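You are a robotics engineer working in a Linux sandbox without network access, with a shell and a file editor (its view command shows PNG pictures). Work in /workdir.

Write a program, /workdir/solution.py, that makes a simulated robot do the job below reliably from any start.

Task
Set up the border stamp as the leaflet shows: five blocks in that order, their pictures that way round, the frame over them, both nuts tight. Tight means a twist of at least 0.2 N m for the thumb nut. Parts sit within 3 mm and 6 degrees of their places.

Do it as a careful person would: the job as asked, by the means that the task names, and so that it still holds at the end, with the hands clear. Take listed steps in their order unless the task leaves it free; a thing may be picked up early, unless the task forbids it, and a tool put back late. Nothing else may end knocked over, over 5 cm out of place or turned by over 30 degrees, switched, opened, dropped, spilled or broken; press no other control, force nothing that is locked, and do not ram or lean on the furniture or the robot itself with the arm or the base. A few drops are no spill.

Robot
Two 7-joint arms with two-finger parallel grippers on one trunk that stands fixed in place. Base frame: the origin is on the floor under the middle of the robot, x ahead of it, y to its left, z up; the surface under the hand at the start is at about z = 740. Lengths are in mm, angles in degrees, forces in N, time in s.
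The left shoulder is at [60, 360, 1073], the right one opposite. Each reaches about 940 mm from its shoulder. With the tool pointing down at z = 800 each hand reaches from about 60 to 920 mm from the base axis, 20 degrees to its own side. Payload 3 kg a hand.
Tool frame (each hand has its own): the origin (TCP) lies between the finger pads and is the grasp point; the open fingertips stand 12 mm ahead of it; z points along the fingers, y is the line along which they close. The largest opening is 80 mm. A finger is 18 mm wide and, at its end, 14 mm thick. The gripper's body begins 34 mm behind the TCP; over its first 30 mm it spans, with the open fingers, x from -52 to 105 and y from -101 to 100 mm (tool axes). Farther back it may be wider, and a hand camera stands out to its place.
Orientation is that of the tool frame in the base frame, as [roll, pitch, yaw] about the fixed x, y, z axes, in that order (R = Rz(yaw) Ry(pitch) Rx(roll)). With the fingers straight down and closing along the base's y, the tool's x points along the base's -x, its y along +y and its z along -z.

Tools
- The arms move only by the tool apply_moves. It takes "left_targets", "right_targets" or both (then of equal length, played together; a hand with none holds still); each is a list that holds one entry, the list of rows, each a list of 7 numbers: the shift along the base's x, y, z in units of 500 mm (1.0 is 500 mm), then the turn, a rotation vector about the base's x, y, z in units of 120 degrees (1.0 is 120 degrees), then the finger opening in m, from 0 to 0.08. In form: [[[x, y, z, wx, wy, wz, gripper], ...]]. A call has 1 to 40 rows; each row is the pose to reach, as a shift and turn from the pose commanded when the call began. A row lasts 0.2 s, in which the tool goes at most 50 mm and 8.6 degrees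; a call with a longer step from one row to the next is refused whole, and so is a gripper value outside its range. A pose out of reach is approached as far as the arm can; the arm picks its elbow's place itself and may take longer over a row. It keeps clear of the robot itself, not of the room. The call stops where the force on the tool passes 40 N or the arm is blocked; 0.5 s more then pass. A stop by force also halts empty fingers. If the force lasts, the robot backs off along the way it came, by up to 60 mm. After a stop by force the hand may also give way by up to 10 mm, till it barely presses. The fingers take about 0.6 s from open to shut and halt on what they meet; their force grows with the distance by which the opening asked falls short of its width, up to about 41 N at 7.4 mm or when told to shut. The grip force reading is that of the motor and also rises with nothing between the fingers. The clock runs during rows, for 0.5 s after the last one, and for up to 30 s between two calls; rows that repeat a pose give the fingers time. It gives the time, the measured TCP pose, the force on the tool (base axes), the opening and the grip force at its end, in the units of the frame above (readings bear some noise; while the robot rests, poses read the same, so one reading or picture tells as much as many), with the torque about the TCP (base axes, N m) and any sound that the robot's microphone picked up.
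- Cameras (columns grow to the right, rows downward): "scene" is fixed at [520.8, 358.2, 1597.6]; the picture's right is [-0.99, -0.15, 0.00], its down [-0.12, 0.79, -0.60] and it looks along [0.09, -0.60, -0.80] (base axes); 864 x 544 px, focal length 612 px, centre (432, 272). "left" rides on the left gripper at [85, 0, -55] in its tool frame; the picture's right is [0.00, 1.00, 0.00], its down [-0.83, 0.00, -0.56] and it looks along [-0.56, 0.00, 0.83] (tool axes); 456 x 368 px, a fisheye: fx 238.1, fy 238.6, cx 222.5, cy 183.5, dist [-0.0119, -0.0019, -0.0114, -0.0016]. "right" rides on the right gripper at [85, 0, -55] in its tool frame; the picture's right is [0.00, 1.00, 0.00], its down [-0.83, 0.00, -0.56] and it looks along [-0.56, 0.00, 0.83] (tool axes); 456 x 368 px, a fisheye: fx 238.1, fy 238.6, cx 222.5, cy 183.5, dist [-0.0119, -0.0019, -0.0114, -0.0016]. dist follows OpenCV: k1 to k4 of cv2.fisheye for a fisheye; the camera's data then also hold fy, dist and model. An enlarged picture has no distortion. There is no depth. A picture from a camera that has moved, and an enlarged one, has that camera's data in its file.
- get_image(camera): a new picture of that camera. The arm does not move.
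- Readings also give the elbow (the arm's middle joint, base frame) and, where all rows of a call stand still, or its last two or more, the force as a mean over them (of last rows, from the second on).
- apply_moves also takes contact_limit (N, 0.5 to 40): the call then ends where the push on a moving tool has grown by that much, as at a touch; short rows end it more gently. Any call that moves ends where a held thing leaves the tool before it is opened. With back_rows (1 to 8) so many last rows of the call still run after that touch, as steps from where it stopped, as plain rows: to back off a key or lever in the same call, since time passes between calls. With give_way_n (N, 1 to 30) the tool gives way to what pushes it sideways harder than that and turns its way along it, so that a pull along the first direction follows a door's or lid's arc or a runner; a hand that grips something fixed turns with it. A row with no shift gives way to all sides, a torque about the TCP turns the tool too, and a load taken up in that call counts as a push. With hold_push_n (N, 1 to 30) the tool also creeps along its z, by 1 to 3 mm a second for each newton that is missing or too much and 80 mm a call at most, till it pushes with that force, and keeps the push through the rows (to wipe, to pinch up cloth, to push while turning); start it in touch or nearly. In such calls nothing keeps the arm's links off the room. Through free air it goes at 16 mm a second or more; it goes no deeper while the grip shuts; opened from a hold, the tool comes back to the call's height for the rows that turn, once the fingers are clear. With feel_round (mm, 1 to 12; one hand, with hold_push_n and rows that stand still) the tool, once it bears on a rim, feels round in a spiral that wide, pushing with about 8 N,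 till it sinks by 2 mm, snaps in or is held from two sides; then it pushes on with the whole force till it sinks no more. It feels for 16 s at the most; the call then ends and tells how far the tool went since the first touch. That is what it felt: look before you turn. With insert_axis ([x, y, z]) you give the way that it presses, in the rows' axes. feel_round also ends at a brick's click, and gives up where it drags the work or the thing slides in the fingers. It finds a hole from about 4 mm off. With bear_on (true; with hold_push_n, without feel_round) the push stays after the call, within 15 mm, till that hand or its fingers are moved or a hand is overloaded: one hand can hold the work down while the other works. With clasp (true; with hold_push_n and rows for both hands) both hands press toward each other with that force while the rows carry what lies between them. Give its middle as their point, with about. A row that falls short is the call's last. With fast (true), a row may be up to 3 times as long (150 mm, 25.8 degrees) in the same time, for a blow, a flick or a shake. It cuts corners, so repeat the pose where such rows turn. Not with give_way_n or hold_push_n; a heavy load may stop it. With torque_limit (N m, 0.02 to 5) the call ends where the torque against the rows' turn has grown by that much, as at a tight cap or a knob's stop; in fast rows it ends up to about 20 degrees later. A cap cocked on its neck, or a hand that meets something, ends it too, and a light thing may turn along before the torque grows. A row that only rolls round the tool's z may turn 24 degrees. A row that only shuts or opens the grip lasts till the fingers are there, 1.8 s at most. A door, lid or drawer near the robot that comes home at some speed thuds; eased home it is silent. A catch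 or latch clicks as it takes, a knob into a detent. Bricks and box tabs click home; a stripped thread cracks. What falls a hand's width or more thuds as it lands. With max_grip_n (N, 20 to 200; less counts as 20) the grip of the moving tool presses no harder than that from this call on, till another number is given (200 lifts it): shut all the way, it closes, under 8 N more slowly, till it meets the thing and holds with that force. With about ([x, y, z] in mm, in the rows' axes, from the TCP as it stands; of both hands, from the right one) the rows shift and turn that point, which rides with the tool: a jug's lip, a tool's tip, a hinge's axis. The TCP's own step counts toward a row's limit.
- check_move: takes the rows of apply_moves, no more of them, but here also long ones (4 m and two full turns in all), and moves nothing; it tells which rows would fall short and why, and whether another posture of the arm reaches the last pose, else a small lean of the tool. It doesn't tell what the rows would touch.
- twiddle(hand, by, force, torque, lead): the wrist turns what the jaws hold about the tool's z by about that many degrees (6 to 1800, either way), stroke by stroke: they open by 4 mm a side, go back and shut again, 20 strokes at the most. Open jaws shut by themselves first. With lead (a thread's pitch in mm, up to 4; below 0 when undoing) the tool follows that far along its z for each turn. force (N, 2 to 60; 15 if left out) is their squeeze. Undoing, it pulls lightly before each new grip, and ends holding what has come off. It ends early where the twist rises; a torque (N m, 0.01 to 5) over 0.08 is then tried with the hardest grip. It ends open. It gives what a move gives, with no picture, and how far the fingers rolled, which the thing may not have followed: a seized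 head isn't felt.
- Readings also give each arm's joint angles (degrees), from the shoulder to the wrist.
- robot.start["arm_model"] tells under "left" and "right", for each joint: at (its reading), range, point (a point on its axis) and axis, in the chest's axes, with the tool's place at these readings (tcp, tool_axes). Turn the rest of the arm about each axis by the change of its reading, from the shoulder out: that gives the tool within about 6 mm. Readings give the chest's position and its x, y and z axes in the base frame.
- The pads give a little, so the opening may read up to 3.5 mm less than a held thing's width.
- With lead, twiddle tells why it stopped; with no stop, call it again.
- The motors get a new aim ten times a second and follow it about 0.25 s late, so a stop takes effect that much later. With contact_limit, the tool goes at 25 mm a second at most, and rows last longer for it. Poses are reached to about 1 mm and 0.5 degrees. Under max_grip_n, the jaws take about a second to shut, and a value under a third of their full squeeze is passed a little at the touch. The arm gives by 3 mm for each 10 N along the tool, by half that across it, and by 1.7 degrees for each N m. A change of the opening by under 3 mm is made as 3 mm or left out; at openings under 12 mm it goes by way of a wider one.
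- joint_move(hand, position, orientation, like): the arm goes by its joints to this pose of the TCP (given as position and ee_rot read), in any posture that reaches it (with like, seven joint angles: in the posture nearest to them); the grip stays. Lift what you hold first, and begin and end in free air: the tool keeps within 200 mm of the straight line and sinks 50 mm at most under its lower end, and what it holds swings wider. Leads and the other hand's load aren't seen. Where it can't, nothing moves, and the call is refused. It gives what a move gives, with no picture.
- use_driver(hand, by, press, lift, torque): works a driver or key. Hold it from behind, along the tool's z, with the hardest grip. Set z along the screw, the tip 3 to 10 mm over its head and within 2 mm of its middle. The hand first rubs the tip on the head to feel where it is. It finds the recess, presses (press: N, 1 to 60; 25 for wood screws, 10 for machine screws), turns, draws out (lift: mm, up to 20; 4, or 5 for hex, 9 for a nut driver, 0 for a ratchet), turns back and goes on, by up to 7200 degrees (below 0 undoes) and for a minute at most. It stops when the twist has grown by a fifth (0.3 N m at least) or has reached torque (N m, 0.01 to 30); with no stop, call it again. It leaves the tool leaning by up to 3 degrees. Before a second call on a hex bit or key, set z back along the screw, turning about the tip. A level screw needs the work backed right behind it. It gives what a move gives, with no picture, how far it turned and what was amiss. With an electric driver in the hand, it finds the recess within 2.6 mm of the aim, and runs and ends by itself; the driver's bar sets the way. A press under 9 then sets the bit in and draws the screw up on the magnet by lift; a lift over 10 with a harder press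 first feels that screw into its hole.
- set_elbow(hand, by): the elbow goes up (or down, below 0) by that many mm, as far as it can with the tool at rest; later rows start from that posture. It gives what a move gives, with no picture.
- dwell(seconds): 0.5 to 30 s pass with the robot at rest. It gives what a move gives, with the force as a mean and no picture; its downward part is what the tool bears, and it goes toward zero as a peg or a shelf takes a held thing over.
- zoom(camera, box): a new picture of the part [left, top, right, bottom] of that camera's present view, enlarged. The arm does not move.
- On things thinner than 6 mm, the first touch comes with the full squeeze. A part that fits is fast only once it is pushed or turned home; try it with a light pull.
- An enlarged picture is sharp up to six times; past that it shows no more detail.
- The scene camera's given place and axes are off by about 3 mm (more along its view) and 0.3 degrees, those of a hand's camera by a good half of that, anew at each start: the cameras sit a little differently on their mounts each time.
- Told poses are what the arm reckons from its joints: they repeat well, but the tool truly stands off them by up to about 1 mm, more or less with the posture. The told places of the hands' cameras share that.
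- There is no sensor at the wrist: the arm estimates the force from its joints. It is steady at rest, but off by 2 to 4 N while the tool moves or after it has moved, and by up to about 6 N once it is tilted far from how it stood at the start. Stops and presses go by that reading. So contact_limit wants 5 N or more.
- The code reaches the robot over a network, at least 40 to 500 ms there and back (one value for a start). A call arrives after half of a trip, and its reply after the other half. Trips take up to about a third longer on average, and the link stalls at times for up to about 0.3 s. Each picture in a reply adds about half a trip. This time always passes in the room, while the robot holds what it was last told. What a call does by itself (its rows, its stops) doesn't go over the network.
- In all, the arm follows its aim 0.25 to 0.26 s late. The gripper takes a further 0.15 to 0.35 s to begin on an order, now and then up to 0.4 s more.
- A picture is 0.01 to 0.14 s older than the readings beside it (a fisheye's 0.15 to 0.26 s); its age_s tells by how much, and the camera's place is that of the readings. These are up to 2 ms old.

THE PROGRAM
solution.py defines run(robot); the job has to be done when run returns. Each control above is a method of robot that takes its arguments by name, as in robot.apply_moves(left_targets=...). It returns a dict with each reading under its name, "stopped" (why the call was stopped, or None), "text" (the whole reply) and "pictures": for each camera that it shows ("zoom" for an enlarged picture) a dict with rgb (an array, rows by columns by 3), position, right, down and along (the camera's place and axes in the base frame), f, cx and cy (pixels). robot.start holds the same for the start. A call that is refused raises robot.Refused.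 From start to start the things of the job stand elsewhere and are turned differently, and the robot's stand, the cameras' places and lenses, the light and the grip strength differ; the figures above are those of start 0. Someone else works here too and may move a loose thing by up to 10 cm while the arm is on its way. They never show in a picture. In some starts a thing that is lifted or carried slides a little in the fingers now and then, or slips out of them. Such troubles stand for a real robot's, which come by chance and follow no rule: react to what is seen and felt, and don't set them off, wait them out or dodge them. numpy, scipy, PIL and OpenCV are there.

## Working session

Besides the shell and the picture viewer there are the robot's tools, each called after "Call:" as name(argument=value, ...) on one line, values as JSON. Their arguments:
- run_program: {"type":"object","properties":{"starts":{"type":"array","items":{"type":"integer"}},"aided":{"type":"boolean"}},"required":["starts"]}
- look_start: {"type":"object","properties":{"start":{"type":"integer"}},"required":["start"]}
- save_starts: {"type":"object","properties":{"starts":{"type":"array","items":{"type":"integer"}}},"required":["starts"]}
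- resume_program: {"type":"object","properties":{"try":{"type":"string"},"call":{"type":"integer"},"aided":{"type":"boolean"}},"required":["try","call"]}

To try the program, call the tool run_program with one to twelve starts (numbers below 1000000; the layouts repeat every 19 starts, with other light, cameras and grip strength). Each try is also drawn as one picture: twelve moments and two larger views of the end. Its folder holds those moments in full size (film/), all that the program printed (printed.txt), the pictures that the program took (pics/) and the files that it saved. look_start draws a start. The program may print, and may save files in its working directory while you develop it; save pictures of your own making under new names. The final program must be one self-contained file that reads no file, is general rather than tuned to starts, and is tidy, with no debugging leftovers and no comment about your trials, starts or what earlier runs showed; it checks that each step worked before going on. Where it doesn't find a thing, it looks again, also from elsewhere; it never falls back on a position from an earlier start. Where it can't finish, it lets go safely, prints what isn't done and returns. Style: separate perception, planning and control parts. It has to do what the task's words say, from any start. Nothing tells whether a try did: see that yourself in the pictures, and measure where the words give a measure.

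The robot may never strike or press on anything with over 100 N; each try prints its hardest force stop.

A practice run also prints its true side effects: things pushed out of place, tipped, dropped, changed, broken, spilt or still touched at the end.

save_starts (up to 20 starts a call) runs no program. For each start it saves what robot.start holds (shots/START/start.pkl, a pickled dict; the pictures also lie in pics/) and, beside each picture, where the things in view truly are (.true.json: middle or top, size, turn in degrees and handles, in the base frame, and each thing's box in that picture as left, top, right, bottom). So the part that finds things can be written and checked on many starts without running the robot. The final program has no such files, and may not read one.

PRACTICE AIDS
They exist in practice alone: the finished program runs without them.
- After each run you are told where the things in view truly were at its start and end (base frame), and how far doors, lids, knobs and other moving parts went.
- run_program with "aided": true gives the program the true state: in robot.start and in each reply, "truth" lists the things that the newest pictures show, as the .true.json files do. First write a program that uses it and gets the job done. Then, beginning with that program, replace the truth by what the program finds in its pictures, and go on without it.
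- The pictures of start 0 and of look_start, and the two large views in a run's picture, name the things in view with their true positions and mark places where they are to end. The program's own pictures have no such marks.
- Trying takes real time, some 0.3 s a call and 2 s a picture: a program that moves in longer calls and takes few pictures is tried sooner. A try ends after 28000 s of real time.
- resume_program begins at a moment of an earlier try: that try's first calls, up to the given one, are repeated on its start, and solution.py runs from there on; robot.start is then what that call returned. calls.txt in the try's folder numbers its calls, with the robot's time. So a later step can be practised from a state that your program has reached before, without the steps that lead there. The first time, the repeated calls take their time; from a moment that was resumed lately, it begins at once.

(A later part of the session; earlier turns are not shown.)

```bash
cd /workdir; cat src/p6_plan.py src/p7_control.py
```

```text
# ======================================================================================
# Planning: where to look from
# ======================================================================================

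# Loose things may lie anywhere up to this height, known or not.
CLUTTER = Boxes.spanning((250, 1500, -1200, 1200, TABLE_Z - 100, TABLE_Z + 47))


def plan_view(arm, pose, point, distance, obstacles, elevation=60.0, earlier=(), yaws=range(-180, 180, 15)):
    """A tool pose near the present one whose camera sees a point, from another side than `earlier`."""
    shape = GRIPPER_BODY + finger_boxes(80)
    present = stance_of(pose)
    options = []
    for yaw, (pitch, slant), stretch in itertools.product(
            yaws, ((0, 20), (0, 30), (0, 42), (12, 22), (-15, 18), (-15, 35), (-30, 25)),
            (1.0, 1.3, 1.7)):
        axes = (turn(Z, yaw) @ turn(Y, pitch) @ DOWN)[:3, :3]
        ray = axes @ (-np.sin(np.radians(slant)), 0.0, np.cos(np.radians(slant)))
        eye = point - stretch * distance * ray
        tool = pose_of(axes, eye - axes @ CAMERA_MOUNT)
        cost = (abs(wrap(yaw - present[5])) / 90 + abs(90 - slant + pitch - elevation) / 10 + abs(pitch) / 30
                + 5 * (stretch - 1) + sum(max(0.0, 40 - angle_between(eye - point, other - point))
                                          for other in earlier) / 6)
        if arm.within_stretch(tool):
            cost += 8 * obstacles.near(point, 200).hide(eye, point + CORNERS * (12, 12, 5), 12).mean()
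            options.append((cost, tool))
    for _, tool in sorted(options, key=lambda option: option[0]):
        if shape.at(tool).clearance(obstacles + CLUTTER) > 18 and arm.solve(tool) is not None:
            return tool
    return None


# ======================================================================================
# Planning: grasps and the steps that bring a part to its seat
# ======================================================================================

APPROACH = 50.0  # the straight way along the fingers to a grasp and back
LIFT = 55.0


@dataclass(eq=False)
class Grasp:
    tool: np.ndarray  # the tool's pose in the part's frame
    cost: float
    seats: bool       # whether the part can be put into its seat when held so


@dataclass
class Step:
    """One pick and place; the part goes to `rest` on the table, or into its seat if that is None."""
    side: str
    grasp: Grasp
    opening: float
    rest: np.ndarray | None = None


@cache
def grasps_of(kind):
    grasps = []
    if kind is Block:
        for spin, pitch, height, back in itertools.product(
                (0, 90, 180, 270), range(-130, 131, 10), (24, 29), (0, 4, 7)):
            tool = shift(z=height) @ turn(Z, spin) @ turn(Y, pitch) @ DOWN @ shift(z=-3 - back)
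            if (carry(tool, 3 * Z)[2] < 33.5 and finger_boxes(BLOCK_WIDTH).at(tool).clearance(BLOCK_FOOT) > 1.5
                    and GRIPPER_BODY.at(tool).clearance(BLOCK) > 4):
                grasps.append(Grasp(tool, abs(pitch) / 40 + back / 8 + (height - 24) / 8,
                                    spin % 180 == 0 and abs(pitch) <= 20))
    elif kind is Nut:
        for symmetry, pitch, back in itertools.product(Nut.symmetries, range(-100, 101, 10), (8, 10.5, 5)):
            tool = shift(z=9) @ symmetry @ turn(Y, pitch) @ DOWN @ shift(z=-back)
            grasps.append(Grasp(tool, abs(pitch) / 25 + abs(back - 8) / 5, abs(pitch) <= 20))
    else:
        for symmetry, along, pitch, roll, back in itertools.product(
                Frame.symmetries, (0, -15, 15, -30, 30), (0, -8, 8), (0, -6, 6), (0.7, 2.0)):
            tool = shift(along) @ symmetry @ turn(Y, pitch) @ turn(X, roll) @ DOWN @ shift(z=-FINGERTIP - back)
            grasps.append(Grasp(tool, abs(along) / 10 + abs(pitch) / 4 + abs(roll) / 2 + back,
                                pitch == roll == 0))
    return grasps


@cache
def approach_shapes(opening):
    """The room that the fingers and the gripper's body take up on their way to a grasp."""
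    return finger_boxes(opening).swept_back(APPROACH), GRIPPER_BODY.swept_back(APPROACH)


def lean_of(tool):
    return angle_between(tool[:3, 2], -Z)


def standing_on_table(part, attitude, spot):
    pose = attitude @ shift(*-part.middle)
    return shift(spot[0], spot[1], TABLE_Z - part.shape.at(pose).lowest()) @ pose


class Planner:
    """Chooses the next step for a part: into its seat if it can, else by way of the table."""

    FINGER_GAP, BODY_GAP = 2.4, 6.0
    STEEPEST = 60.0  # the tool leans no more than this

    def __init__(self, scene, arms):
        self.scene, self.arms = scene, arms
        self.barred = []  # tool poses at which something went wrong

    def spare_room(self, tool, opening, obstacles):
        """How much more room than it needs the gripper has at a pose and on its way there."""
        fingers, body = approach_shapes(opening)
        spare = fingers.at(tool).clearance(obstacles.near(tool[:3, 3], 120)) - self.FINGER_GAP
        return spare if spare < 0 else min(spare, body.at(tool).clearance(obstacles) - self.BODY_GAP)

    def reaches(self, side, tool, obstacles):
        arm = self.arms[side]
        if any(distance < 10 and angle < 7 for distance, angle in (pose_gap(tool, bad) for bad in self.barred)):
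            return False
        for pose in (tool, tool @ shift(z=-APPROACH), shift(z=LIFT) @ tool):
            joints = arm.solve(pose)
            if joints is None or arm.forearm_clearance(joints, obstacles) < 0:
                return False
        return True

    def can_work_at(self, side, tool, opening, obstacles):
        return (self.arms[side].within_stretch(tool) and self.spare_room(tool, opening, obstacles) >= 0
                and self.reaches(side, tool, obstacles))

    def picks(self, side, part, pose, obstacles, grasps, margin=0.0):
        """The grasps that take the part where it lies, the best first, as (cost, grasp, opening)."""
        queue = []
        for number, grasp in enumerate(grasps):
            tool = pose @ grasp.tool
            if lean_of(tool) < self.STEEPEST and abs(tool[2, 1]) < 0.5 and self.arms[side].within_stretch(tool):
                queue.append((grasp.cost + lean_of(tool) / 30, number, None))
        heapq.heapify(queue)
        while queue:
            cost, number, opening = heapq.heappop(queue)
            grasp = grasps[number]
            if opening is None:
                rooms = [(self.spare_room(pose @ grasp.tool, opening, obstacles), opening)
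                         for opening in (part.width + 15, part.width + 7)]
                spare, opening = max(rooms, key=lambda room: min(room[0], 2.5) + 0.2 * room[1] * (room[0] >= margin))
                if spare >= margin:
                    narrow = (part.width + 15 - opening) / 8
                    heapq.heappush(queue, (cost + narrow + max(0.0, 3 - spare) / 3, number, opening))
            elif self.reaches(side, pose @ grasp.tool, obstacles):
                yield cost, grasp, opening

    def seat_for(self, side, part, held, obstacles):
        """The seat for a part that lies so in the hand, with the camera on the holder's right."""
        holder = self.scene.holder
        seat = max(part.seats(holder), key=lambda seat: (seat @ invert(held))[:3, 0] @ holder[:3, 0])
        tool = seat @ invert(held)
        fits = tool[:3, 0] @ holder[:3, 0] > 0.8 and self.can_work_at(side, tool, part.width + 12, obstacles)
        return seat if fits else None

    def straight_to_seat(self, part, pose, obstacles):
        grasps = [grasp for grasp in grasps_of(type(part)) if grasp.seats]
        for side in self.arms:
            for _, grasp, opening in self.picks(side, part, pose, obstacles, grasps):
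                if self.seat_for(side, part, invert(grasp.tool), self.scene.fixtures()) is not None:
                    return Step(side, grasp, opening)
        return None

    def free_spots(self, part, near):
        """Places on the table in front of the mat with room for the part, the nearest first."""
        spots = [carry(self.scene.holder, (x, y, TABLE_Z - HOLDER_Z + 10))
                 for x in range(-300, 301, 50) for y in (-185, -235, -285)]
        others = Boxes()
        for other in self.scene.parts:
            if other is not part and other.pose is not None:
                others += other.boxes()
        gaps = others.distance(np.array(spots))
        spots = [spot for spot, gap in zip(spots, gaps) if gap > 55 and spot[0] > 390]
        return sorted(spots, key=lambda spot: np.linalg.norm(spot - near))[:7:2] or spots

    def rest_for(self, side, part, held, opening, attitude, pose, obstacles, suits=lambda rest: True):
        """Where the hand can let go of a part so that it settles in this attitude; None if nowhere."""
        closing = invert(held)[:3, 1]
        for lean in sorted(range(-15, 16, 5), key=abs):
            leaning = attitude @ turn(closing, lean)
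            tool = standing_on_table(part, leaning, (0, 0)) @ invert(held)
            if (lean_of(tool) < self.STEEPEST and abs(tool[2, 1]) < 0.5
                    and finger_boxes(opening).at(tool).lowest() > TABLE_Z + 0.4
                    and GRIPPER_BODY.at(tool).lowest() > TABLE_Z + self.BODY_GAP):
                break
        else:
            return None
        present = heading((pose @ invert(held))[:3, 1]) - heading(tool[:3, 1])
        for spot, change in itertools.product(self.free_spots(part, carry(pose, part.middle)),
                                              sorted(range(-180, 180, 20), key=abs)):
            spin = turn(Z, present + change)
            rest = standing_on_table(part, spin @ leaning, spot)
            if (part.shape.at(shift(z=25) @ rest).clearance(obstacles) > 12
                    and part.shape.at(shift(z=3) @ rest).clearance(obstacles) > 4.5
                    and self.can_work_at(side, rest @ invert(held), opening, obstacles)
                    and suits(standing_on_table(part, spin @ attitude, spot))):
                return rest
        return None

    def by_way_of_table(self, part, pose, obstacles, attitudes, suits, margin=0.0):
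        for side in self.arms:
            picks = self.picks(side, part, pose, obstacles, grasps_of(type(part)), margin)
            for (_, grasp, opening), attitude in ((pick, attitude) for pick in picks for attitude in attitudes):
                rest = self.rest_for(side, part, invert(grasp.tool), opening, attitude, pose, obstacles, suits)
                if rest is not None:
                    return Step(side, grasp, opening, rest)
        return None

    def step_aside(self, part):
        """A step that lays the part on the table, from where its way on is as short as can be."""
        obstacles = self.scene.obstacles(without=[part])
        turns = (-12, 0, 12) if part.oriented else (-12, 0, 12, 168, 180, 192)

        def ready(rest):
            return all(self.straight_to_seat(part, turned_in_place(rest, turn(Z, angle)), obstacles) for angle in turns)

        def can_be_stood_up(rest):
            return self.by_way_of_table(part, rest, obstacles, part.attitudes[:1], lambda _: True) is not None

        upright = [attitude for attitude in part.attitudes if abs(attitude[2, 2]) > 0.9]
        lying = [attitude for attitude in part.attitudes if abs(attitude[2, 2]) < 0.9]
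        return (self.by_way_of_table(part, part.pose, obstacles, upright, ready)
                or self.by_way_of_table(part, part.pose, obstacles, lying, can_be_stood_up))

    def next_step(self, part):
        step = self.straight_to_seat(part, part.pose, self.scene.obstacles(without=[part])) if part.oriented else None
        return step or self.step_aside(part)

    def can_take(self, part, obstacles, margin=0.0):
        return any(next(self.picks(side, part, part.pose, obstacles, grasps_of(type(part)), margin), None)
                   for side in self.arms)

    def would_be_shut_in(self, part, earlier):
        """Whether the parts that are seated before it would keep the hand from this one."""
        obstacles = self.scene.obstacles(without=[part], seated=earlier)
        if isinstance(part, Frame):
            return self.straight_to_seat(part, part.pose, obstacles) is None
        return not self.can_take(part, obstacles, margin=1.5)

    def neighbour_in_the_way(self, part):
        """A loose part of the job that can be taken and keeps the hand from this one, or None."""
        loose = [other for other in self.scene.parts
                 if other is not part and other.seat is not None and not other.seated and other.pose is not None
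                 and np.linalg.norm(other.place - part.place) < 200
                 and self.can_take(other, self.scene.obstacles(without=[other]))]
        loose.sort(key=lambda other: np.linalg.norm(other.place - part.place))
        for count in range(1, len(loose) + 1):
            if self.can_take(part, self.scene.obstacles(without=[part] + loose[:count])):
                return loose[count - 1]
        return None

    def rest_as_held(self, side, part, held, opening, planned):
        """A pose on the table for the part in the hand, like the planned one if there is any."""
        obstacles = self.scene.obstacles(without=[part])
        attitudes = part.attitudes
        if planned is not None:
            tool = planned @ invert(held)
            if (finger_boxes(opening).at(tool).lowest() > TABLE_Z - 1.0
                    and self.spare_room(tool, opening, obstacles) > -1.5 and self.reaches(side, tool, obstacles)):
                return planned
            attitudes = sorted(attitudes, key=lambda attitude: -attitude[2, :3] @ planned[2, :3])
        rests = (self.rest_for(side, part, held, opening, attitude, part.pose, obstacles) for attitude in attitudes)
        return next((rest for rest in rests if rest is not None), None)


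# ======================================================================================
# Control: one hand and its camera
# ======================================================================================

class Mishap(Exception):
    """Something went wrong that another attempt may put right."""


class Hand:
    """Moves one arm, works its gripper and takes its pictures."""

    def __init__(self, robot, side):
        self.robot, self.side = robot, side
        self.arm = ArmModel(robot.start, side)
        self.opening = 80.0
        self.camera_offset, self.calibrated = np.zeros(3), False
        self._note(robot.start)
        self._first_view, self._first_pose = View(robot.start["pictures"][side]), self.pose

    def _note(self, reply):
        def reading(name):
            return np.array(reply[f"{self.side}_{name}"], float)

        axes = Rotation.from_euler("xyz", reading("ee_rot"), degrees=True).as_matrix()
        self.pose = pose_of(axes, reading("position"))
        self.joints, self.width = reading("joint angles"), float(reading("width"))
        self.stopped = reply.get("stopped")

    def shape(self):
        return GRIPPER_BODY + finger_boxes(self.width)

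    def follow(self, poses, **options):
        """Runs through the poses, one a row; tells whether nothing stopped it."""
        for k in range(0, len(poses), 20):
            rows = [[*((pose[:3, 3] - self.pose[:3, 3]) / 500).tolist(),
                     *(rotation_vector(pose[:3, :3] @ self.pose[:3, :3].T) / 120).tolist(),
                     self.opening / 1000] for pose in poses[k:k + 20]]
            self._note(self.robot.apply_moves(**{f"{self.side}_targets": [rows]}, **options))
            if self.stopped or pose_gap(self.pose, poses[k:k + 20][-1])[0] > 15:
                return False
        return True

    def glide(self, target, step=20.0, rest=2, **options):
        """Goes straight to a pose close by."""
        return self.follow(straight_rows(self.pose, target, step) + [target] * rest, **options)

    def settle(self, target):
        """Takes out what is left of the way to a pose in free air."""
        for _ in range(3):
            distance, angle = pose_gap(self.pose, target)
            if distance < 0.2 and angle < 0.15:
                break
            self.glide(target)

    def ease_to(self, target, step=4.0, push=8.0):
        """Goes straight to a pose or until it touches something; returns how far short it ends."""
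        self.glide(target, step, rest=0, contact_limit=push)
        return pose_gap(self.pose, target)[0]

    def feel_for_hole(self, radius):
        self.follow([self.pose] * 3, hold_push_n=9, feel_round=radius, insert_axis=[0, 0, -1])

    def change_posture(self, target):
        """Goes by the joints to the posture that the arm's model has for a pose."""
        angles = Rotation.from_matrix(target[:3, :3]).as_euler("xyz", degrees=True)
        self._note(self.robot.joint_move(hand=self.side, position=target[:3, 3].tolist(),
                                         orientation=angles.tolist(), like=self.arm.solve(target).tolist()))

    def set_opening(self, opening):
        self.opening = float(opening)
        self.follow([self.pose] * 3)

    def twiddle(self, angle, torque):
        """Screws down what lies between the fingers; tells whether it came to this torque."""
        self._note(self.robot.twiddle(hand=self.side, by=angle, force=15, torque=torque, lead=STUD_PITCH))
        self.opening = self.width
        return "torque asked for" in (self.stopped or "")

    def look(self, load=Boxes()):
        reply = self.robot.get_image(camera=self.side)
        return View(reply["pictures"][self.side], self.camera_offset, self.shape().at(self.pose) + load)

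    def zoom(self, point, field, others=Boxes()):
        """An enlarged picture of a field this wide round a point."""
        lens = self._first_view
        point = carry(self._first_pose @ invert(self.pose), point)
        half = float(np.clip(field / 2 / lens.pixel_size(point), 30, lens.size.min() / 2 - 1))
        middle = np.clip(lens.project(point), half, lens.size - half)
        box = [int(edge) for edge in np.r_[middle - half, middle + half]]
        reply = self.robot.zoom(camera=self.side, box=box)
        return View(reply["pictures"]["zoom"], self.camera_offset, self.shape().at(self.pose), others)


# ======================================================================================
# Control: moving through the scene, one hand at a time
# ======================================================================================

class Mover:
    """Works the hand in use. `load` is the part in it and `held` that part's pose in the tool frame."""

    PARKED = {"right": shift(380, -420, 1050) @ DOWN, "left": shift(380, 450, 1060) @ DOWN}

    def __init__(self, robot, scene):
        self.scene = scene
        self.hands = {side: Hand(robot, side) for side in self.PARKED}
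        self.hand = self.hands["left"]
        self.load = self.held = None

    def use(self, side):
        if side != self.hand.side:
            self.park()
            self.hand = self.hands[side]
        return self.hand

    def park(self):
        self.travel(self.PARKED[self.hand.side])

    def travel(self, target):
        """Goes to a pose through free air."""
        hand = self.hand
        if max(pose_gap(hand.pose, target)) < 1.0:
            return
        shape = GRIPPER_BODY + finger_boxes(max(hand.width, hand.opening))
        if self.load is not None:
            shape += self.load.shape.at(self.held)
        keep_outs = [(self.scene.obstacles(without=[self.load]), 18.0), (CLUTTER, 4.0)]
        rows = plan_route(hand.arm, hand.pose, hand.joints, target, shape, keep_outs)
        if rows is None:
            raise Mishap("there is no free way for the hand")
        hand.follow(rows + [target] * 2)
        self.check_load()
        if hand.stopped:
            raise Mishap(f"the hand was stopped on its way: {hand.stopped}")
        if max(pose_gap(hand.pose, target)) > 4.0:
            self._recover_posture(target)

    def _recover_posture(self, target):
        hand = self.hand
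        high = pose_of(target[:3, :3], self.PARKED[hand.side][:3, 3] + 100 * X)
        if hand.pose[2, 3] < TABLE_Z + 200:
            hand.glide(shift(z=TABLE_Z + 200 - hand.pose[2, 3]) @ hand.pose)
        if hand.arm.solve(high) is not None:
            hand.change_posture(high)
        raise Mishap("the arm fell short of its aim")

    def check_load(self):
        """Notes where the load was last, and raises a Mishap if it has left the fingers."""
        part = self.load
        if part is not None:
            part.pose = self.hand.pose @ self.held
            if self.hand.width < part.width - 5:
                self.load = None
                self.scene.note_fall(part)
                raise Mishap(f"the {part.name} has slipped out of the fingers")

    def reach_for(self, tool):
        """Goes along the fingers to a grasp; backs off and raises a Mishap if something is in the way."""
        hand, before = self.hand, tool @ shift(z=-25)
        if hand.ease_to(before, step=10) < 3.0:
            hand.settle(before)
            if hand.ease_to(tool) < 2.5:
                return
        hand.glide(tool @ shift(z=-APPROACH))
        raise Mishap("the fingers met something on their way to a grasp")

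    def pick_up(self, part, opening):
        """Grips the part that lies between the fingers, and lifts it."""
        hand = self.hand
        held = invert(hand.pose) @ part.pose
        hand.set_opening(0)
        part.sure = part.seated = False
        if abs(hand.width - part.width) > 3.5:
            self.let_go(opening)
            raise Mishap(f"the fingers did not get a proper hold of the {part.name}")
        self.load, self.held = part, held
        hand.glide(shift(z=LIFT) @ hand.pose, step=12)
        self.check_load()

    def let_go(self, opening):
        self.load = None
        self.hand.set_opening(opening)
        self.hand.glide(self.hand.pose @ shift(z=-APPROACH), step=12)

    def lower_to(self, tool, start, step=2.0):
        """Takes the load straight down to a tool pose until it bears; returns how much too high it stays."""
        hand, above = self.hand, shift(z=start) @ tool
        if hand.ease_to(above, step=5) < 3.0:
            hand.settle(above)
            self.check_load()
            hand.ease_to(shift(z=-3) @ tool, step, push=7)
        self.check_load()
        return hand.pose[2, 3] - tool[2, 3]

    def rise(self):
        """Goes straight up, out of reach of whatever lies about."""
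        hand = self.hand
        height = TABLE_Z + 130 - hand.pose[2, 3]
        if height > 0:
            hand.glide(shift(z=height) @ hand.pose, step=12)
```

```bash
cd /workdir; cat src/p8_task.py
```

```text
# ======================================================================================
# Perception: taking the cameras round to look
# ======================================================================================

class Unfinished(Exception):
    """The job cannot be carried on."""


class Lookout:
    """Finds things with the hands' cameras and notes in the scene where they are."""

    FIRST_SPOTS = [(620, -180), (620, 40), (620, -400), (760, -180), (480, -180)]
    WIDE_SPOTS = [(-250, 0), (-20, 10), (230, 0)]  # on the table, in the holder's frame
    MORE_SPOTS = [(-250, -190), (0, -190), (250, -190), (-120, 110), (120, 110), (-430, -40), (400, -40)]
    CLOSE, WIDE = 165.0, 300.0                     # the camera's distance

    def __init__(self, robot, scene, mover):
        self.robot, self.scene, self.mover = robot, scene, mover

    def _aim(self, point, distance, without=(), sides=("right", "left"), **options):
        """Brings a hand's camera to bear on a point; returns that hand, or None if neither can."""
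        obstacles = self.scene.obstacles(without)
        for hand in (self.mover.hands[side] for side in sides):
            pose = plan_view(hand.arm, hand.pose, point, distance, obstacles, **options)
            if pose is not None:
                self.mover.use(hand.side)
                self.mover.travel(pose)
                return hand
        return None

    def _wide_views(self, points, **options):
        for point in points:
            hand = self._aim(point, self.WIDE, elevation=78, **options)
            if hand is not None:
                yield hand.look()

    def _on_table(self, spots):
        return [carry(self.scene.holder, (x, y, TABLE_Z - HOLDER_Z)) for x, y in spots]

    def _zoom(self, point, field, part=None):
        return self.mover.hand.zoom(point, field, self.scene.screens(without=[part]))

    def _fit_holder(self, view, guess, reaches, **spreads):
        return fit_outline([view], holder_outline(self.scene.empty_pockets()), guess, reaches, **spreads)

    def find_holder(self):
        views = []
        for view in self._wide_views([np.r_[spot, TABLE_Z] for spot in self.FIRST_SPOTS]):
            views.append(view)
            self.scene.holder = spot_holder(views)
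            if self.scene.holder is not None and self.calibrate("right"):
                return
        raise Mishap("the holder is not to be seen")

    def calibrate(self, side):
        """Finds where a hand's camera truly sits, from views of the holder; tells whether it did."""
        scene, hand = self.scene, self.mover.hands[side]
        first = not any(other.calibrated for other in self.mover.hands.values())
        views, fits = [], []
        for yaws in ([0, -15], [-60, -45], [90, 75], [150, 135]) if first else (range(-120, 0, 15), range(-30, 60, 15)):
            if self._aim(scene.holder[:3, 3], 175, sides=[side], elevation=65, yaws=yaws):
                view = self._zoom(scene.holder[:3, 3], 240)
                fit = self._fit_holder(view, fits[-1].pose if fits else scene.holder,
                                       (9, 6, 4, 2, 1, 0.5, 0.5), tilt_spread=1)
                if fit.support > 0.6:
                    views.append(view)
                    fits.append(fit)
        enough = len(fits) >= (3 if first else 1)
        found = camera_offset(views, fits, None if first else scene.holder[:3, 3]) if enough else None
        if found is not None:
            hand.camera_offset, hand.calibrated = hand.camera_offset + found[0], True
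            if first:
                scene.note_holder(pose_of(fits[-1].pose[:3, :3], found[1]))
        return found is not None

    def read_leaflet(self):
        """Finds the leaflet and makes out the parts that it asks for; returns the wide views taken."""
        scene = self.scene
        views = list(self._wide_views(self._on_table(self.WIDE_SPOTS), yaws=range(-45, 46, 15)))
        for more in itertools.chain([[]], ([view] for view in self._wide_views(self._on_table(self.MORE_SPOTS[::-1])))):
            views += more
            guess = spot_leaflet(views)
            fit = None if guess is None else fit_outline(views, leaflet_outline, guess, (10, 6, 3, 2), 3, 20)
            if fit is not None and fit.support > 0.45:
                scene.leaflet = fit.pose
                row = self._read_top_view()
                if row is not None:
                    scene.list_parts(row)
                    return views
        raise Mishap("the leaflet cannot be read")

    def _read_top_view(self):
        leaflet = self.scene.leaflet
        panel, facing = carry(leaflet, (*LEAFLET_TOP_VIEW, 0)), heading(-leaflet[:3, 2])
        for yaw, distance, elevation in ((0, 200, 45), (20, 180, 55), (-20, 230, 40)):
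            hand = self._aim(panel, distance, elevation=elevation, yaws=[facing + yaw, facing + yaw + 10])
            row = None if hand is None else read_row(hand.zoom(panel, 150), leaflet)
            if row is not None:
                return row
        return None

    def survey(self, views):
        """Looks closely at every part that these views show."""
        for part in self.scene.parts:
            taken = [other.hint for other in self.scene.twins_of(part) if other.hint is not None]
            part.hint = next(iter(self._candidates(part, views, taken)), None)
        for part in sorted((part for part in self.scene.parts if part.hint is not None), key=lambda part: part.hint[1]):
            self.inspect(part, part.hint)

    def _candidates(self, part, views, taken):
        """The places where these views may show the part, the likeliest first."""
        places = list(taken)
        for score, place in sorted(part.spot(views), key=lambda found: -found[0]):
            if score > 0.2 and all(np.linalg.norm((place - other)[:2]) > 25 for other in places):
                places.append(place)
        return places[len(taken):]

    def _recognise(self, part, views, place):
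        """Fits a part to close views, from the pose where it is expected if that will do; tells if it is there."""
        part.sure = False
        fit = None if part.pose is None else part.refine(views, part.pose)
        afresh = fit is None or fit.support < 0.8
        if afresh:
            fit = part.locate(views, place)
        if fit is None or not -4 < part.shape.at(fit.pose).lowest() - TABLE_Z < 100:
            return False
        if any(other.sure and np.linalg.norm(other.place - carry(fit.pose, part.middle)) < 12
               for other in self.scene.twins_of(part)):
            return False
        part.oriented = part.reversible or (part.oriented and not afresh)
        part.note(fit.pose, views)
        return True

    def inspect(self, part, place, eyes=None):
        """Looks closely for a part near a place, from other sides than `eyes`; tells whether it is there."""
        eyes, views = [] if eyes is None else eyes, []
        part.sure = False
        while len(views) < 3 and self._aim(place, self.CLOSE, without=[part], earlier=eyes):
            views.append(self._zoom(place, part.field, part))
            eyes.append(views[-1].eye)
            if not self._recognise(part, views, place) or not part.wants_another_look(views):
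                break
            place = part.place
        return part.sure

    def find(self, part):
        """Looks for a part, first where it is thought to be and then all over the table."""
        start = self.scene.holder[:3, 3] if part.hint is None else part.hint
        eyes = []
        if part.hint is not None and self.inspect(part, part.hint, eyes):
            return
        part.pose = None
        points = [np.r_[start[:2], TABLE_Z]] + sorted(self._on_table(self.WIDE_SPOTS + self.MORE_SPOTS),
                                                      key=lambda point: np.linalg.norm(point - start))
        for yaws in (range(-180, 180, 15), range(60, 150, 15), range(-135, -45, 15)):
            tried = [other.place for other in self.scene.twins_of(part) if other.sure]
            for view in self._wide_views(points, yaws=yaws):
                for place in self._candidates(part, [view], tried)[:2]:
                    tried.append(place)
                    eyes = []
                    if self.inspect(part, place, eyes) or self.inspect(part, place, eyes):
                        return
        raise Unfinished(f"the {part.name} is nowhere to be seen")

    def approach(self, part, side, ready):
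        """Takes a hand to the pose before a grasp, and raises a Mishap if the part has moved meanwhile."""
        before, corners = part.pose, part.boxes().corners().reshape(-1, 3)
        in_sight = self.scene.screens(without=[part]).hide(carry(ready, CAMERA_MOUNT), corners, 15).mean() < 0.35
        if not in_sight:
            self.inspect(part, part.place)
        self.mover.use(side)
        self.mover.travel(ready)
        if in_sight:
            self._recognise(part, [self._zoom(part.place, part.field, part)], part.place)
        if not part.sure:
            raise Mishap(f"the {part.name} is not where it was")
        part.pose = min((part.pose @ symmetry for symmetry in part.symmetries), key=lambda pose: pose_gap(pose, before)[1])
        distance, angle = pose_gap(part.pose @ shift(*part.middle), before @ shift(*part.middle))
        if distance > 4.0 or angle > 8.0:
            raise Mishap(f"the {part.name} lies otherwise than it did")

    def measure_load(self):
        """Sees how the load lies in the fingers; returns by how much that has changed."""
        mover, part, tool = self.mover, self.mover.load, self.mover.hand.pose
        expected = tool @ mover.held
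        fit = part.fit_held(mover.hand.zoom(*part.in_hand_field(expected, tool)), tool, expected)
        if fit.support < 0.7:
            raise Mishap(f"the {part.name} cannot be made out in the fingers")
        part.pose, mover.held = fit.pose, invert(tool) @ fit.pose
        return pose_gap(fit.pose, expected)

    def measure_holder(self, point):
        """Brings the holder's pose up to date from a picture of the part round a point."""
        view = self._zoom(point, 170)
        for reaches, spread in (((2, 1, 0.5, 0.5), 2.0), ((9, 6, 4, 2, 1, 0.5, 0.5), 10.0)):
            fit = self._fit_holder(view, self.scene.holder, reaches, tilt_spread=0.2, place_spread=spread)
            if fit.support > 0.65:
                self.scene.note_holder(fit.pose)
                return fit.pose
        raise Mishap("the holder cannot be made out")

    def measure_stud(self, nut):
        """The holder's pose as the stud for this nut shows it."""
        tip = self.scene.holder @ shift(nut.seat[0, 3], 0, STUD_HEIGHT)
        view = self.mover.hand.zoom(tip[:3, 3], 50, nut.boxes())
        for reaches, spread in (((2, 1, 0.5, 0.4), 1.0), ((5, 3, 2, 1, 0.5, 0.4), 3.0)):
            fit = fit_outline([view], stud_outline, tip, reaches, 0.1, spread)
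            if fit.support > 0.6:
                return shift(*(fit.pose - tip)[:3, 3]) @ self.scene.holder
        raise Mishap("the stud cannot be made out")

    def confirm(self, part):
        """Looks whether a part is in its seat, from where the hand is and then from elsewhere."""
        seen = self._recognise(part, [self._zoom(part.place, part.field, part)], part.place)
        if not (seen and part.is_in_seat(self.scene.holder)):
            self.find(part)
        part.seated = part.is_in_seat(self.scene.holder)


# ======================================================================================
# The job
# ======================================================================================

class Job:
    """Brings the parts to their seats in the leaflet's order and tightens the nuts."""

    ATTEMPTS = 14
    TORQUE = 0.45  # N m; well over what is asked, since the arm only estimates it

    def __init__(self, robot):
        self.robot, self.scene = robot, Scene()
        self.mover = Mover(robot, self.scene)
        self.lookout = Lookout(robot, self.scene, self.mover)
        self.planner = Planner(self.scene, {side: hand.arm for side, hand in self.mover.hands.items()})

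    def carry_out(self):
        scene, lookout = self.scene, self.lookout
        self.insist("find the holder", lookout.find_holder)
        views = self.insist("read the leaflet", lookout.read_leaflet)
        self.insist("look over the parts", lookout.survey, views)
        for part in scene.parts:
            if not part.sure and part.seat is not None:
                self.insist(f"find the {part.name}", lookout.find, part)
        scene.share_out_studs()
        self.make_room()
        self.seat_all(scene.blocks_in_row())
        self.seat_all([scene.frame])
        for nut in scene.nuts + scene.nuts:
            nut.tight = False
            self.repeat_until(lambda: nut.tight, f"tighten the {nut.name}", self.work_on_nut, nut)

    def insist(self, what, action, *arguments):
        """Repeats an action until it passes without a mishap, and returns what it gives."""
        for _ in range(4):
            try:
                return action(*arguments)
            except (Mishap, self.robot.Refused) as mishap:
                self.recover(mishap)
        raise Unfinished(f"could not {what}")

    def repeat_until(self, done, what, action, *arguments):
        for _ in range(self.ATTEMPTS):
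            if done():
                return
            try:
                action(*arguments)
            except (Mishap, self.robot.Refused) as mishap:
                self.recover(mishap)
        if not done():
            raise Unfinished(f"could not {what}")

    def recover(self, mishap):
        """Frees the hand after a mishap."""
        print(f"Trying again, as {mishap}.")
        mover = self.mover
        for _ in range(3):
            try:
                mover.rise()
                mover.check_load()
                if mover.load is None:
                    return
                self.lay_down(None, mover.load.width + 15)
            except (Mishap, self.robot.Refused) as again:
                print(f"Trying again, as {again}.")
        if mover.load is not None:
            raise Unfinished(f"could not put the {mover.load.name} down")

    def make_room(self):
        """Lays aside the parts that the hand could not get at once the earlier ones are seated."""
        parts = [part for part in self.scene.parts if part.seat is not None]
        for k, part in enumerate(parts):
            self.insist(f"lay the {part.name} aside", self.lay_aside_if_need_be, part, parts[:k])

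    def lay_aside_if_need_be(self, part, earlier):
        self.look_around(part)
        if self.planner.would_be_shut_in(part, earlier):
            step = self.planner.step_aside(part)
            if step is not None:
                self.perform(part, step)

    def seat_all(self, parts):
        for _ in range(3):
            for part in parts:
                self.repeat_until(lambda: part.seated, f"seat the {part.name}", self.advance, part)
            if all(part.seated for part in parts):
                return
        raise Unfinished("the parts do not stay in their seats")

    def look_around(self, part):
        """Makes sure of a part's pose, and of those of its neighbours."""
        if not part.sure:
            self.lookout.find(part)
        for other in self.scene.parts:
            if not other.sure and other.hint is not None and np.linalg.norm(other.hint - part.place) < 160:
                if other.seat is not None:
                    self.lookout.find(other)
                    other.seated = other.is_in_seat(self.scene.holder)
                elif not self.lookout.inspect(other, other.hint):
                    other.pose = other.hint = None

    def advance(self, part):
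        """Takes a part one step nearer to its seat."""
        self.look_around(part)
        part.seated = part.is_in_seat(self.scene.holder)
        if part.seated:
            return
        step = self.planner.next_step(part)
        if step is None:
            neighbour = self.planner.neighbour_in_the_way(part)
            step = None if neighbour is None else self.planner.step_aside(neighbour)
            if step is None:
                part.sure = False
                self.planner.barred.clear()
                raise Mishap(f"the hand cannot get at the {part.name}")
            part = neighbour
        self.perform(part, step)

    def perform(self, part, step):
        mover, lookout = self.mover, self.lookout
        if not mover.hands[step.side].calibrated:
            lookout.calibrate(step.side)
        mover.hands[step.side].opening = step.opening
        lookout.approach(part, step.side, part.pose @ step.grasp.tool @ shift(z=-APPROACH))
        tool = part.pose @ step.grasp.tool
        try:
            mover.reach_for(tool)
            mover.pick_up(part, step.opening)
        except Mishap:
            part.sure = False
            self.planner.barred.append(tool)
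            raise
        lookout.measure_load()
        if step.rest is None:
            self.insert(part)
        else:
            self.lay_down(step.rest, step.opening)

    def lay_down(self, rest, opening):
        """Puts the load on the table, at the planned pose if that still suits the way it is held."""
        mover, part, side = self.mover, self.mover.load, self.mover.hand.side
        for _ in range(3):
            rest = self.planner.rest_as_held(side, part, mover.held, opening, rest)
            if rest is None:
                raise Mishap(f"there is no place for the {part.name}")
            mover.travel(shift(z=LIFT) @ rest @ invert(mover.held))
            try:
                if max(self.lookout.measure_load()) < 3.0:
                    break
            except Mishap:
                break
        tool = rest @ invert(mover.held)
        if mover.lower_to(tool, start=6, step=1.5) > 9.0:
            self.planner.barred.append(tool)
            raise Mishap(f"the {part.name} met something above the table")
        mover.let_go(opening)
        part.expect(part.settled(part.pose))

    def insert(self, part):
        """Puts the load into its seat, lets go and looks at the result."""
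        mover, lookout, hand = self.mover, self.lookout, self.mover.hand
        for attempt in range(4):
            seat = self.planner.seat_for(hand.side, part, mover.held, self.scene.fixtures())
            if seat is None:
                raise Mishap(f"the {part.name} cannot be seated as it lies in the fingers")
            standoff = shift(*self.scene.holder[:3, :3] @ part.standoff) @ seat
            mover.travel(shift(z=35) @ standoff @ invert(mover.held))
            if max(lookout.measure_load()) > 4.0:
                continue
            hover = standoff @ invert(mover.held)
            if hand.ease_to(hover, step=5) > 3.0:
                mover.rise()
                continue
            hand.settle(hover)
            mover.check_load()
            lookout.measure_load()
            holder = (lookout.measure_stud(part) if isinstance(part, Nut)
                      else lookout.measure_holder(carry(seat, part.holder_sight)))
            seat = part.nearest_seat(holder, seat)
            tool = seat @ invert(mover.held)
            high = mover.lower_to(tool, start=part.entry + 4)
            if 2.5 < high < part.entry + 2.5 and attempt:
                hand.feel_for_hole(2.0)
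                mover.check_load()
                high = hand.pose[2, 3] - tool[2, 3]
            if high < 2.5:
                mover.let_go(part.width + 12)
                part.expect(seat)
                lookout.confirm(part)
                return
            hand.glide(shift(z=part.entry + 15) @ hand.pose, step=8)
            mover.check_load()
        raise Mishap(f"the {part.name} does not go into its seat")

    def work_on_nut(self, nut):
        """Puts a nut on its stud or, if it is there, gives it a spell of turning."""
        if not (nut.seated and nut.sure):
            self.advance(nut)
            return
        mover, holder = self.mover, self.scene.holder
        hand = mover.use("right")
        hand.opening = nut.width + 15
        tool = shift(*nut.pose[:3, 3] + 18.5 * Z) @ turn(Z, heading(holder[:3, 0]) + 180) @ DOWN
        self.lookout.approach(nut, "right", tool @ shift(z=-APPROACH))
        tool[:3, 3] = nut.pose[:3, 3] + 18.5 * Z
        mover.reach_for(tool)
        nut.sure = False
        came_tight = hand.twiddle(1800, self.TORQUE)
        nut.expect(shift(*hand.pose[:2, 3], max(hand.pose[2, 3] - 17.5, HOLDER_Z + FRAME_SIZE[2])))
        mover.let_go(hand.width)
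        self.lookout.find(nut)
        nut.seated = nut.is_in_seat(holder)
        nut.tight = came_tight and nut.seated and nut.height_over_frame(holder) < 1.5

    def stand_clear(self):
        """Lets go of what is still held, as low as can be, and takes the hands away."""
        mover = self.mover
        try:
            if mover.load is not None:
                mover.hand.ease_to(shift(z=TABLE_Z - mover.hand.pose[2, 3]) @ mover.hand.pose, push=5)
                mover.let_go(mover.load.width + 15)
            mover.rise()
            mover.park()
        except (Mishap, self.robot.Refused) as mishap:
            print(f"The hand stays where it is, as {mishap}.")

    def left_to_do(self):
        if not self.scene.parts:
            return ["no part is set up"]
        return ([f"the {part.name} is not in its place" for part in self.scene.parts
                 if part.seat is not None and not part.seated]
                + [f"the {nut.name} is not tight" for nut in self.scene.nuts if not nut.tight])


def run(robot):
    job = Job(robot)
    try:
        job.carry_out()
    except Unfinished as reason:
        print(f"Giving up: {reason}.")
    job.stand_clear()
    left = job.left_to_do()
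    print("Not done: " + "; ".join(left) + "." if left else "The stamp is set up and both nuts are tight.")
```

```bash
cd /workdir; cat dev/base.py dev/trace.py dev/env.py dev/util.py dev/t_plan.py build.py; ls runs | tail -20
```

```text
import pickle,sys,time
np.set_printoptions(suppress=True,linewidth=200,precision=2)
class Spy:
    """robot wrapper: logs calls, keeps truth"""
    def __init__(s,r):
        s.r=r;s.start=r.start;s.Refused=r.Refused;s.truth={};s.n=0;s.note(r.start);s.pics=0;s.meta=[]
    def note(s,rep):
        seen={}
        for t in rep.get('truth',[]) or []: seen.setdefault(t['name'],[]).append(t)
        for k,v in seen.items():
            s.truth[k]=v+[o for o in s.truth.get(k,[]) if 'nut' in k and len(v)<2 and all(np.linalg.norm(np.array(o['centre'])-n['centre'])>15 for n in v)][:1]
    def __getattr__(s,name):
        f=getattr(s.r,name)
        def call(**kw):
            rep=f(**kw);s.n+=1;s.note(rep);s.pics+=len(rep.get('pictures') or {})
            if 'time_s' in rep: s.last=rep
            for cam,pic in (rep.get('pictures') or {}).items():
                side=kw.get('camera');L=s.last
                s.meta.append(dict(k=s.pics,n=s.n,cam=cam,side=side,tool=None if side=='scene' else (L[side+'_position'],L[side+'_ee_rot'],L[side+'_width']),truth=rep.get('truth')))
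            if rep.get('stopped') and 'contact_limit' not in kw or rep.get('sound'): log('   stopped:',name,rep.get('stopped'),rep.get('sound') or '')
            return rep
        return call


import traceback
_LOG=None;_R=None
def log(*a):
    print(f'[{_R.n} p{_R.pics} t{_R.last["time_s"]:.0f}]',*a,file=_LOG)
def _terr(part):
    key=part.name.split()[0] if isinstance(part,Block) else 'thumb' if isinstance(part,Nut) else 'clamp'
    ts=[t for k,v in _R.truth.items() if k.startswith(key) for t in v]
    if not ts or part.pose is None: return ''
    c=carry(part.pose,part.middle+(0.6*Z if isinstance(part,Block) else 0));t=min(ts,key=lambda t:np.linalg.norm(c-t['centre']))
    return f"err{(c-t['centre']).round(1)} yaw{wrap(heading(part.pose[:3,0])-t['yaw']):.0f} tilt{tilt_of(part.pose):.0f}/{t['tilt']}"
def _wrap(cls,name,after=None,before=None):
    f=getattr(cls,name)
    def g(self,*a,**k):
        if before: before(self,*a,**k)
        r=f(self,*a,**k)
        if after: after(self,r,*a,**k)
        return r
    setattr(cls,name,g)
_sup=[]
for _c in (Block,Nut,Frame):
    _wrap(_c,'refine',lambda s,r,*a:_sup.append(f'r{r.support:.2f}'))
    _wrap(_c,'fit_held',lambda s,r,*a:_sup.append(f'h{r.support:.2f}'))
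    _wrap(_c,'locate',lambda s,r,*a:_sup.append('l-' if r is None else f'l{r.support:.2f}'))
def _s():
    t=' '.join(_sup);_sup.clear();return t
_wrap(Lookout,'_recognise',lambda s,r,part,views,place:log(' see',part.name,len(views),_s(),*((part.place.round(),_terr(part),'' if part.oriented else 'unoriented') if r else ('NOT at',place.round()))))
_wrap(Lookout,'measure_load',lambda s,r:log(' load',_s(),np.round(r,1),_terr(s.mover.load),'w',s.mover.hand.width))
_wrap(Lookout,'_fit_holder',lambda s,r,*a,**k:log(' holder',f'{r.support:.2f}',r.pose[:3,3].round(1),f'{heading(r.pose[:3,0]):.1f}'))
_wrap(Lookout,'measure_stud',lambda s,r,n:log(' stud',(r-s.scene.holder)[:3,3].round(1)))
_wrap(Lookout,'calibrate',lambda s,r,side:log('calib',side,r,s.mover.hands[side].camera_offset))
_wrap(Lookout,'_read_top_view',lambda s,r:log('leaflet',s.scene.leaflet[:3,3].round(),f'{heading(s.scene.leaflet[:3,0]):.0f}',r and [(c,round(lopsidedness(m),2)) for c,m in r]))
_wrap(Mover,'lower_to',lambda s,r,*a,**k:log(f' lowered {r:.1f}'))
_wrap(Mover,'pick_up',lambda s,r,*a:log(' picked w',s.hand.width))
_wrap(Hand,'feel_for_hole',lambda s,r,*a:log(' feel',[l for l in _R.last['text'].split('\n') if not l.startswith(('left','right','chest','truth','time'))][:4]))
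_wrap(Hand,'twiddle',lambda s,r,*a:log(' twiddle',r,stance_of(s.pose).round(1),[l for l in _R.last['text'].split('\n') if not l.startswith(('left','right','chest','truth','time'))][:4]))
def _dump(job,tag):
    d=dict(holder=job.scene.holder,leaflet=job.scene.leaflet,parts=[(type(p).__name__,dict(p.__dict__)) for p in job.scene.parts],offsets={k:h.camera_offset for k,h in job.mover.hands.items()},start={k:v for k,v in job.robot.start.items() if k not in('pictures',)})
    pickle.dump(d,open(f'scene_{tag}.pkl','wb'))
_wrap(Job,'make_room',before=lambda s:_dump(s,'survey'))
_wrap(Job,'recover',before=lambda s,m:(log('MISHAP',m),_dump(s,_R.n)))
_wrap(Job,'perform',before=lambda s,part,st:log('STEP',part.name,st.side,f'lean{lean_of(part.pose@st.grasp.tool):.0f} open{st.opening:.0f}','seat' if st.rest is None else f'rest{carry(st.rest,part.middle).round()} tilt{tilt_of(st.rest):.0f}'))
_run=run
def run(robot):
    global _LOG,_R
    _LOG=open('out.txt','w',buffering=1);_R=Spy(robot);_R.last=robot.start;t0=time.time()
    try: _run(_R)
    except Exception: traceback.print_exc(file=sys.stdout)
    pickle.dump(_R.meta,open('meta.pkl','wb'))
    log('END',f'real {time.time()-t0:.0f}s')
import sys,pickle,time,glob
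exec(''.join(open(p).read() for p in sorted(glob.glob('src/p*.py'))))
np.set_printoptions(suppress=True,linewidth=200,precision=2)
def mkview(p,T,off=(0,0,0),w=80): return View(p,np.array(off,float),(GRIPPER_BODY+finger_boxes(w)).at(T))
def draw(v,outline,pose,im=None,col=(0,255,255)):
    im=np.ascontiguousarray(v.rgb.clip(0,255).astype('u1')) if im is None else im
    for e in outline(carry(invert(pose),v.eye)):
        P=carry(pose,e.points)
        if len(P)==0: continue
        for u in v.project(P[v.shows(P)]): im[int(round(u[1])),int(round(u[0]))]=col
    return im
import json,glob,cv2,numpy as np
from scipy.spatial.transform import Rotation as Rot
def load(f):
    d=json.load(open(f[:-4]+'.json'))
    d={k:(np.array(v) if isinstance(v,list) else v) for k,v in d.items()}
    d['rgb']=cv2.imread(f)[...,::-1].copy();return d
exec(open('dev/env.py').read())
import json
ROW=['orange','yellow','pink','blue','red']
def truth(s):
    th={}
    for f in glob.glob(f'shots/{s}/pics/*.true.json'):
        for t in json.load(open(f))['things']:
            if not any(o['name']==t['name'] and np.linalg.norm(np.subtract(o['centre'],t['centre']))<10 for o in th.values()): th[len(th)]=t
    return list(th.values())
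def make(s,sign=1):
    start=pickle.load(open(f'shots/{s}/start.pkl','rb'));th=truth(s)
    sc=Scene();fr=[t for t in th if 'clamp' in t['name']][0]['centre']
    sc.holder=shift(fr[0]+82,fr[1],HOLDER_Z)@turn(Z,-90)
    V=[View(start['pictures']['scene'])]
    L=spot_leaflet(V)
    sc.leaflet=L
    mot=np.zeros((48,48),'f4');mot[10:20,10:38]=1;mot[20:38,20:28]=1
    nuts=0
    for t in sorted(th,key=lambda t:-t['centre'][1]):
        c=np.array(t['centre']);R=turn(Z,t.get('yaw',0))
        if t.get('tilt'): R=R@turn(X if t['tilt'] in(98,) else Y,sign*t['tilt'])
        if 'block' in t['name']:
            col=t['name'].split()[0]
            p=Block(col,None if col in('yellow','green') else mot,ROW.index(col) if col in ROW else None);p.oriented=True
            p.pose=shift(*c)@R@shift(z=-19.6)
        elif 'nut' in t['name']:
            p=Nut(f'nut{nuts}',nuts);nuts+=1;p.pose=shift(*c)@R@shift(z=-7)
        elif 'clamp' in t['name']:
            p=Frame();p.pose=shift(*c)@R@shift(z=-2.5)
        else: continue
        sc.parts.append(p)
    sc.parts.sort(key=lambda p:(0,p.pocket) if isinstance(p,Block) and p.seat is not None else (1,0) if isinstance(p,Frame) else (2,0) if isinstance(p,Nut) else (3,0))
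    return sc,Planner(sc,{k:ArmModel(start,k) for k in('right','left')})
def desc(st,part):
    tool=part.pose@st.grasp.tool
    s=f"{st.side[0]} lean{lean_of(tool):.0f} o{st.opening:.0f}"
    if st.rest is not None: s+=f" -> {carry(st.rest,part.middle)[:2].round()} tilt{tilt_of(st.rest):.0f}"
    return s
def do(pl,part,out,aside=False):
    t0=time.time()
    st=pl.step_aside(part) if aside else pl.next_step(part)
    dt=time.time()-t0
    if st is None: out.append(f'{part.name[:6]} NONE({dt:.0f}s)');return None
    if st.rest is not None or st.side!='right' or dt>2: out.append(f'{part.name[:6]} {desc(st,part)}'+(f' ({dt:.0f}s)' if dt>2 else ''))
    if st.rest is None: part.pose=pl.scene.holder@part.seat;part.seated=True
    else:
        best=min(part.attitudes,key=lambda a:abs(tilt_of(a)-tilt_of(st.rest)))
        part.pose=part.settled(st.rest)
    return st
if __name__=='__main__':
  for s in map(int,sys.argv[1:]):
    for sign in (1,-1):
        sc,pl=make(s,sign);out=[];t0=time.time()
        todo=[p for p in sc.parts if p.seat is not None]
        if sign<0 and all(tilt_of(p.pose)<3 for p in todo): continue
        for k,p in enumerate(todo):
            if k and pl.would_be_shut_in(p,todo[:k]) and pl.can_take(p,sc.obstacles(without=[p])): out.append('early');do(pl,p,out,True)
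        for p in todo:
            for n in range(5):
                st=do(pl,p,out)
                if st is None:
                    o=pl.neighbour_in_the_way(p)
                    if o is None or do(pl,o,out,True) is None: out.append('STUCK');break
                elif p.seated: break
        print(s,sign,'L',None if sc.leaflet is None else sc.leaflet[:2,3].round(),f'{time.time()-t0:.0f}s',' | '.join(out),flush=True)
import sys,glob
extra=sys.argv[1:]
parts=sorted(glob.glob('src/p*.py'))
open('solution.py','w').write(''.join(open(p).read() for p in parts+extra))
010_start16
011_start22
011_start26
011_start29
011_start31
011_start36
011_start37
012_start0
013_start0
014_start0
015_start0
016_start0
017_start0
018_start0
019_start0
019_start10
019_start16
019_start18
019_start3
019_start4
```

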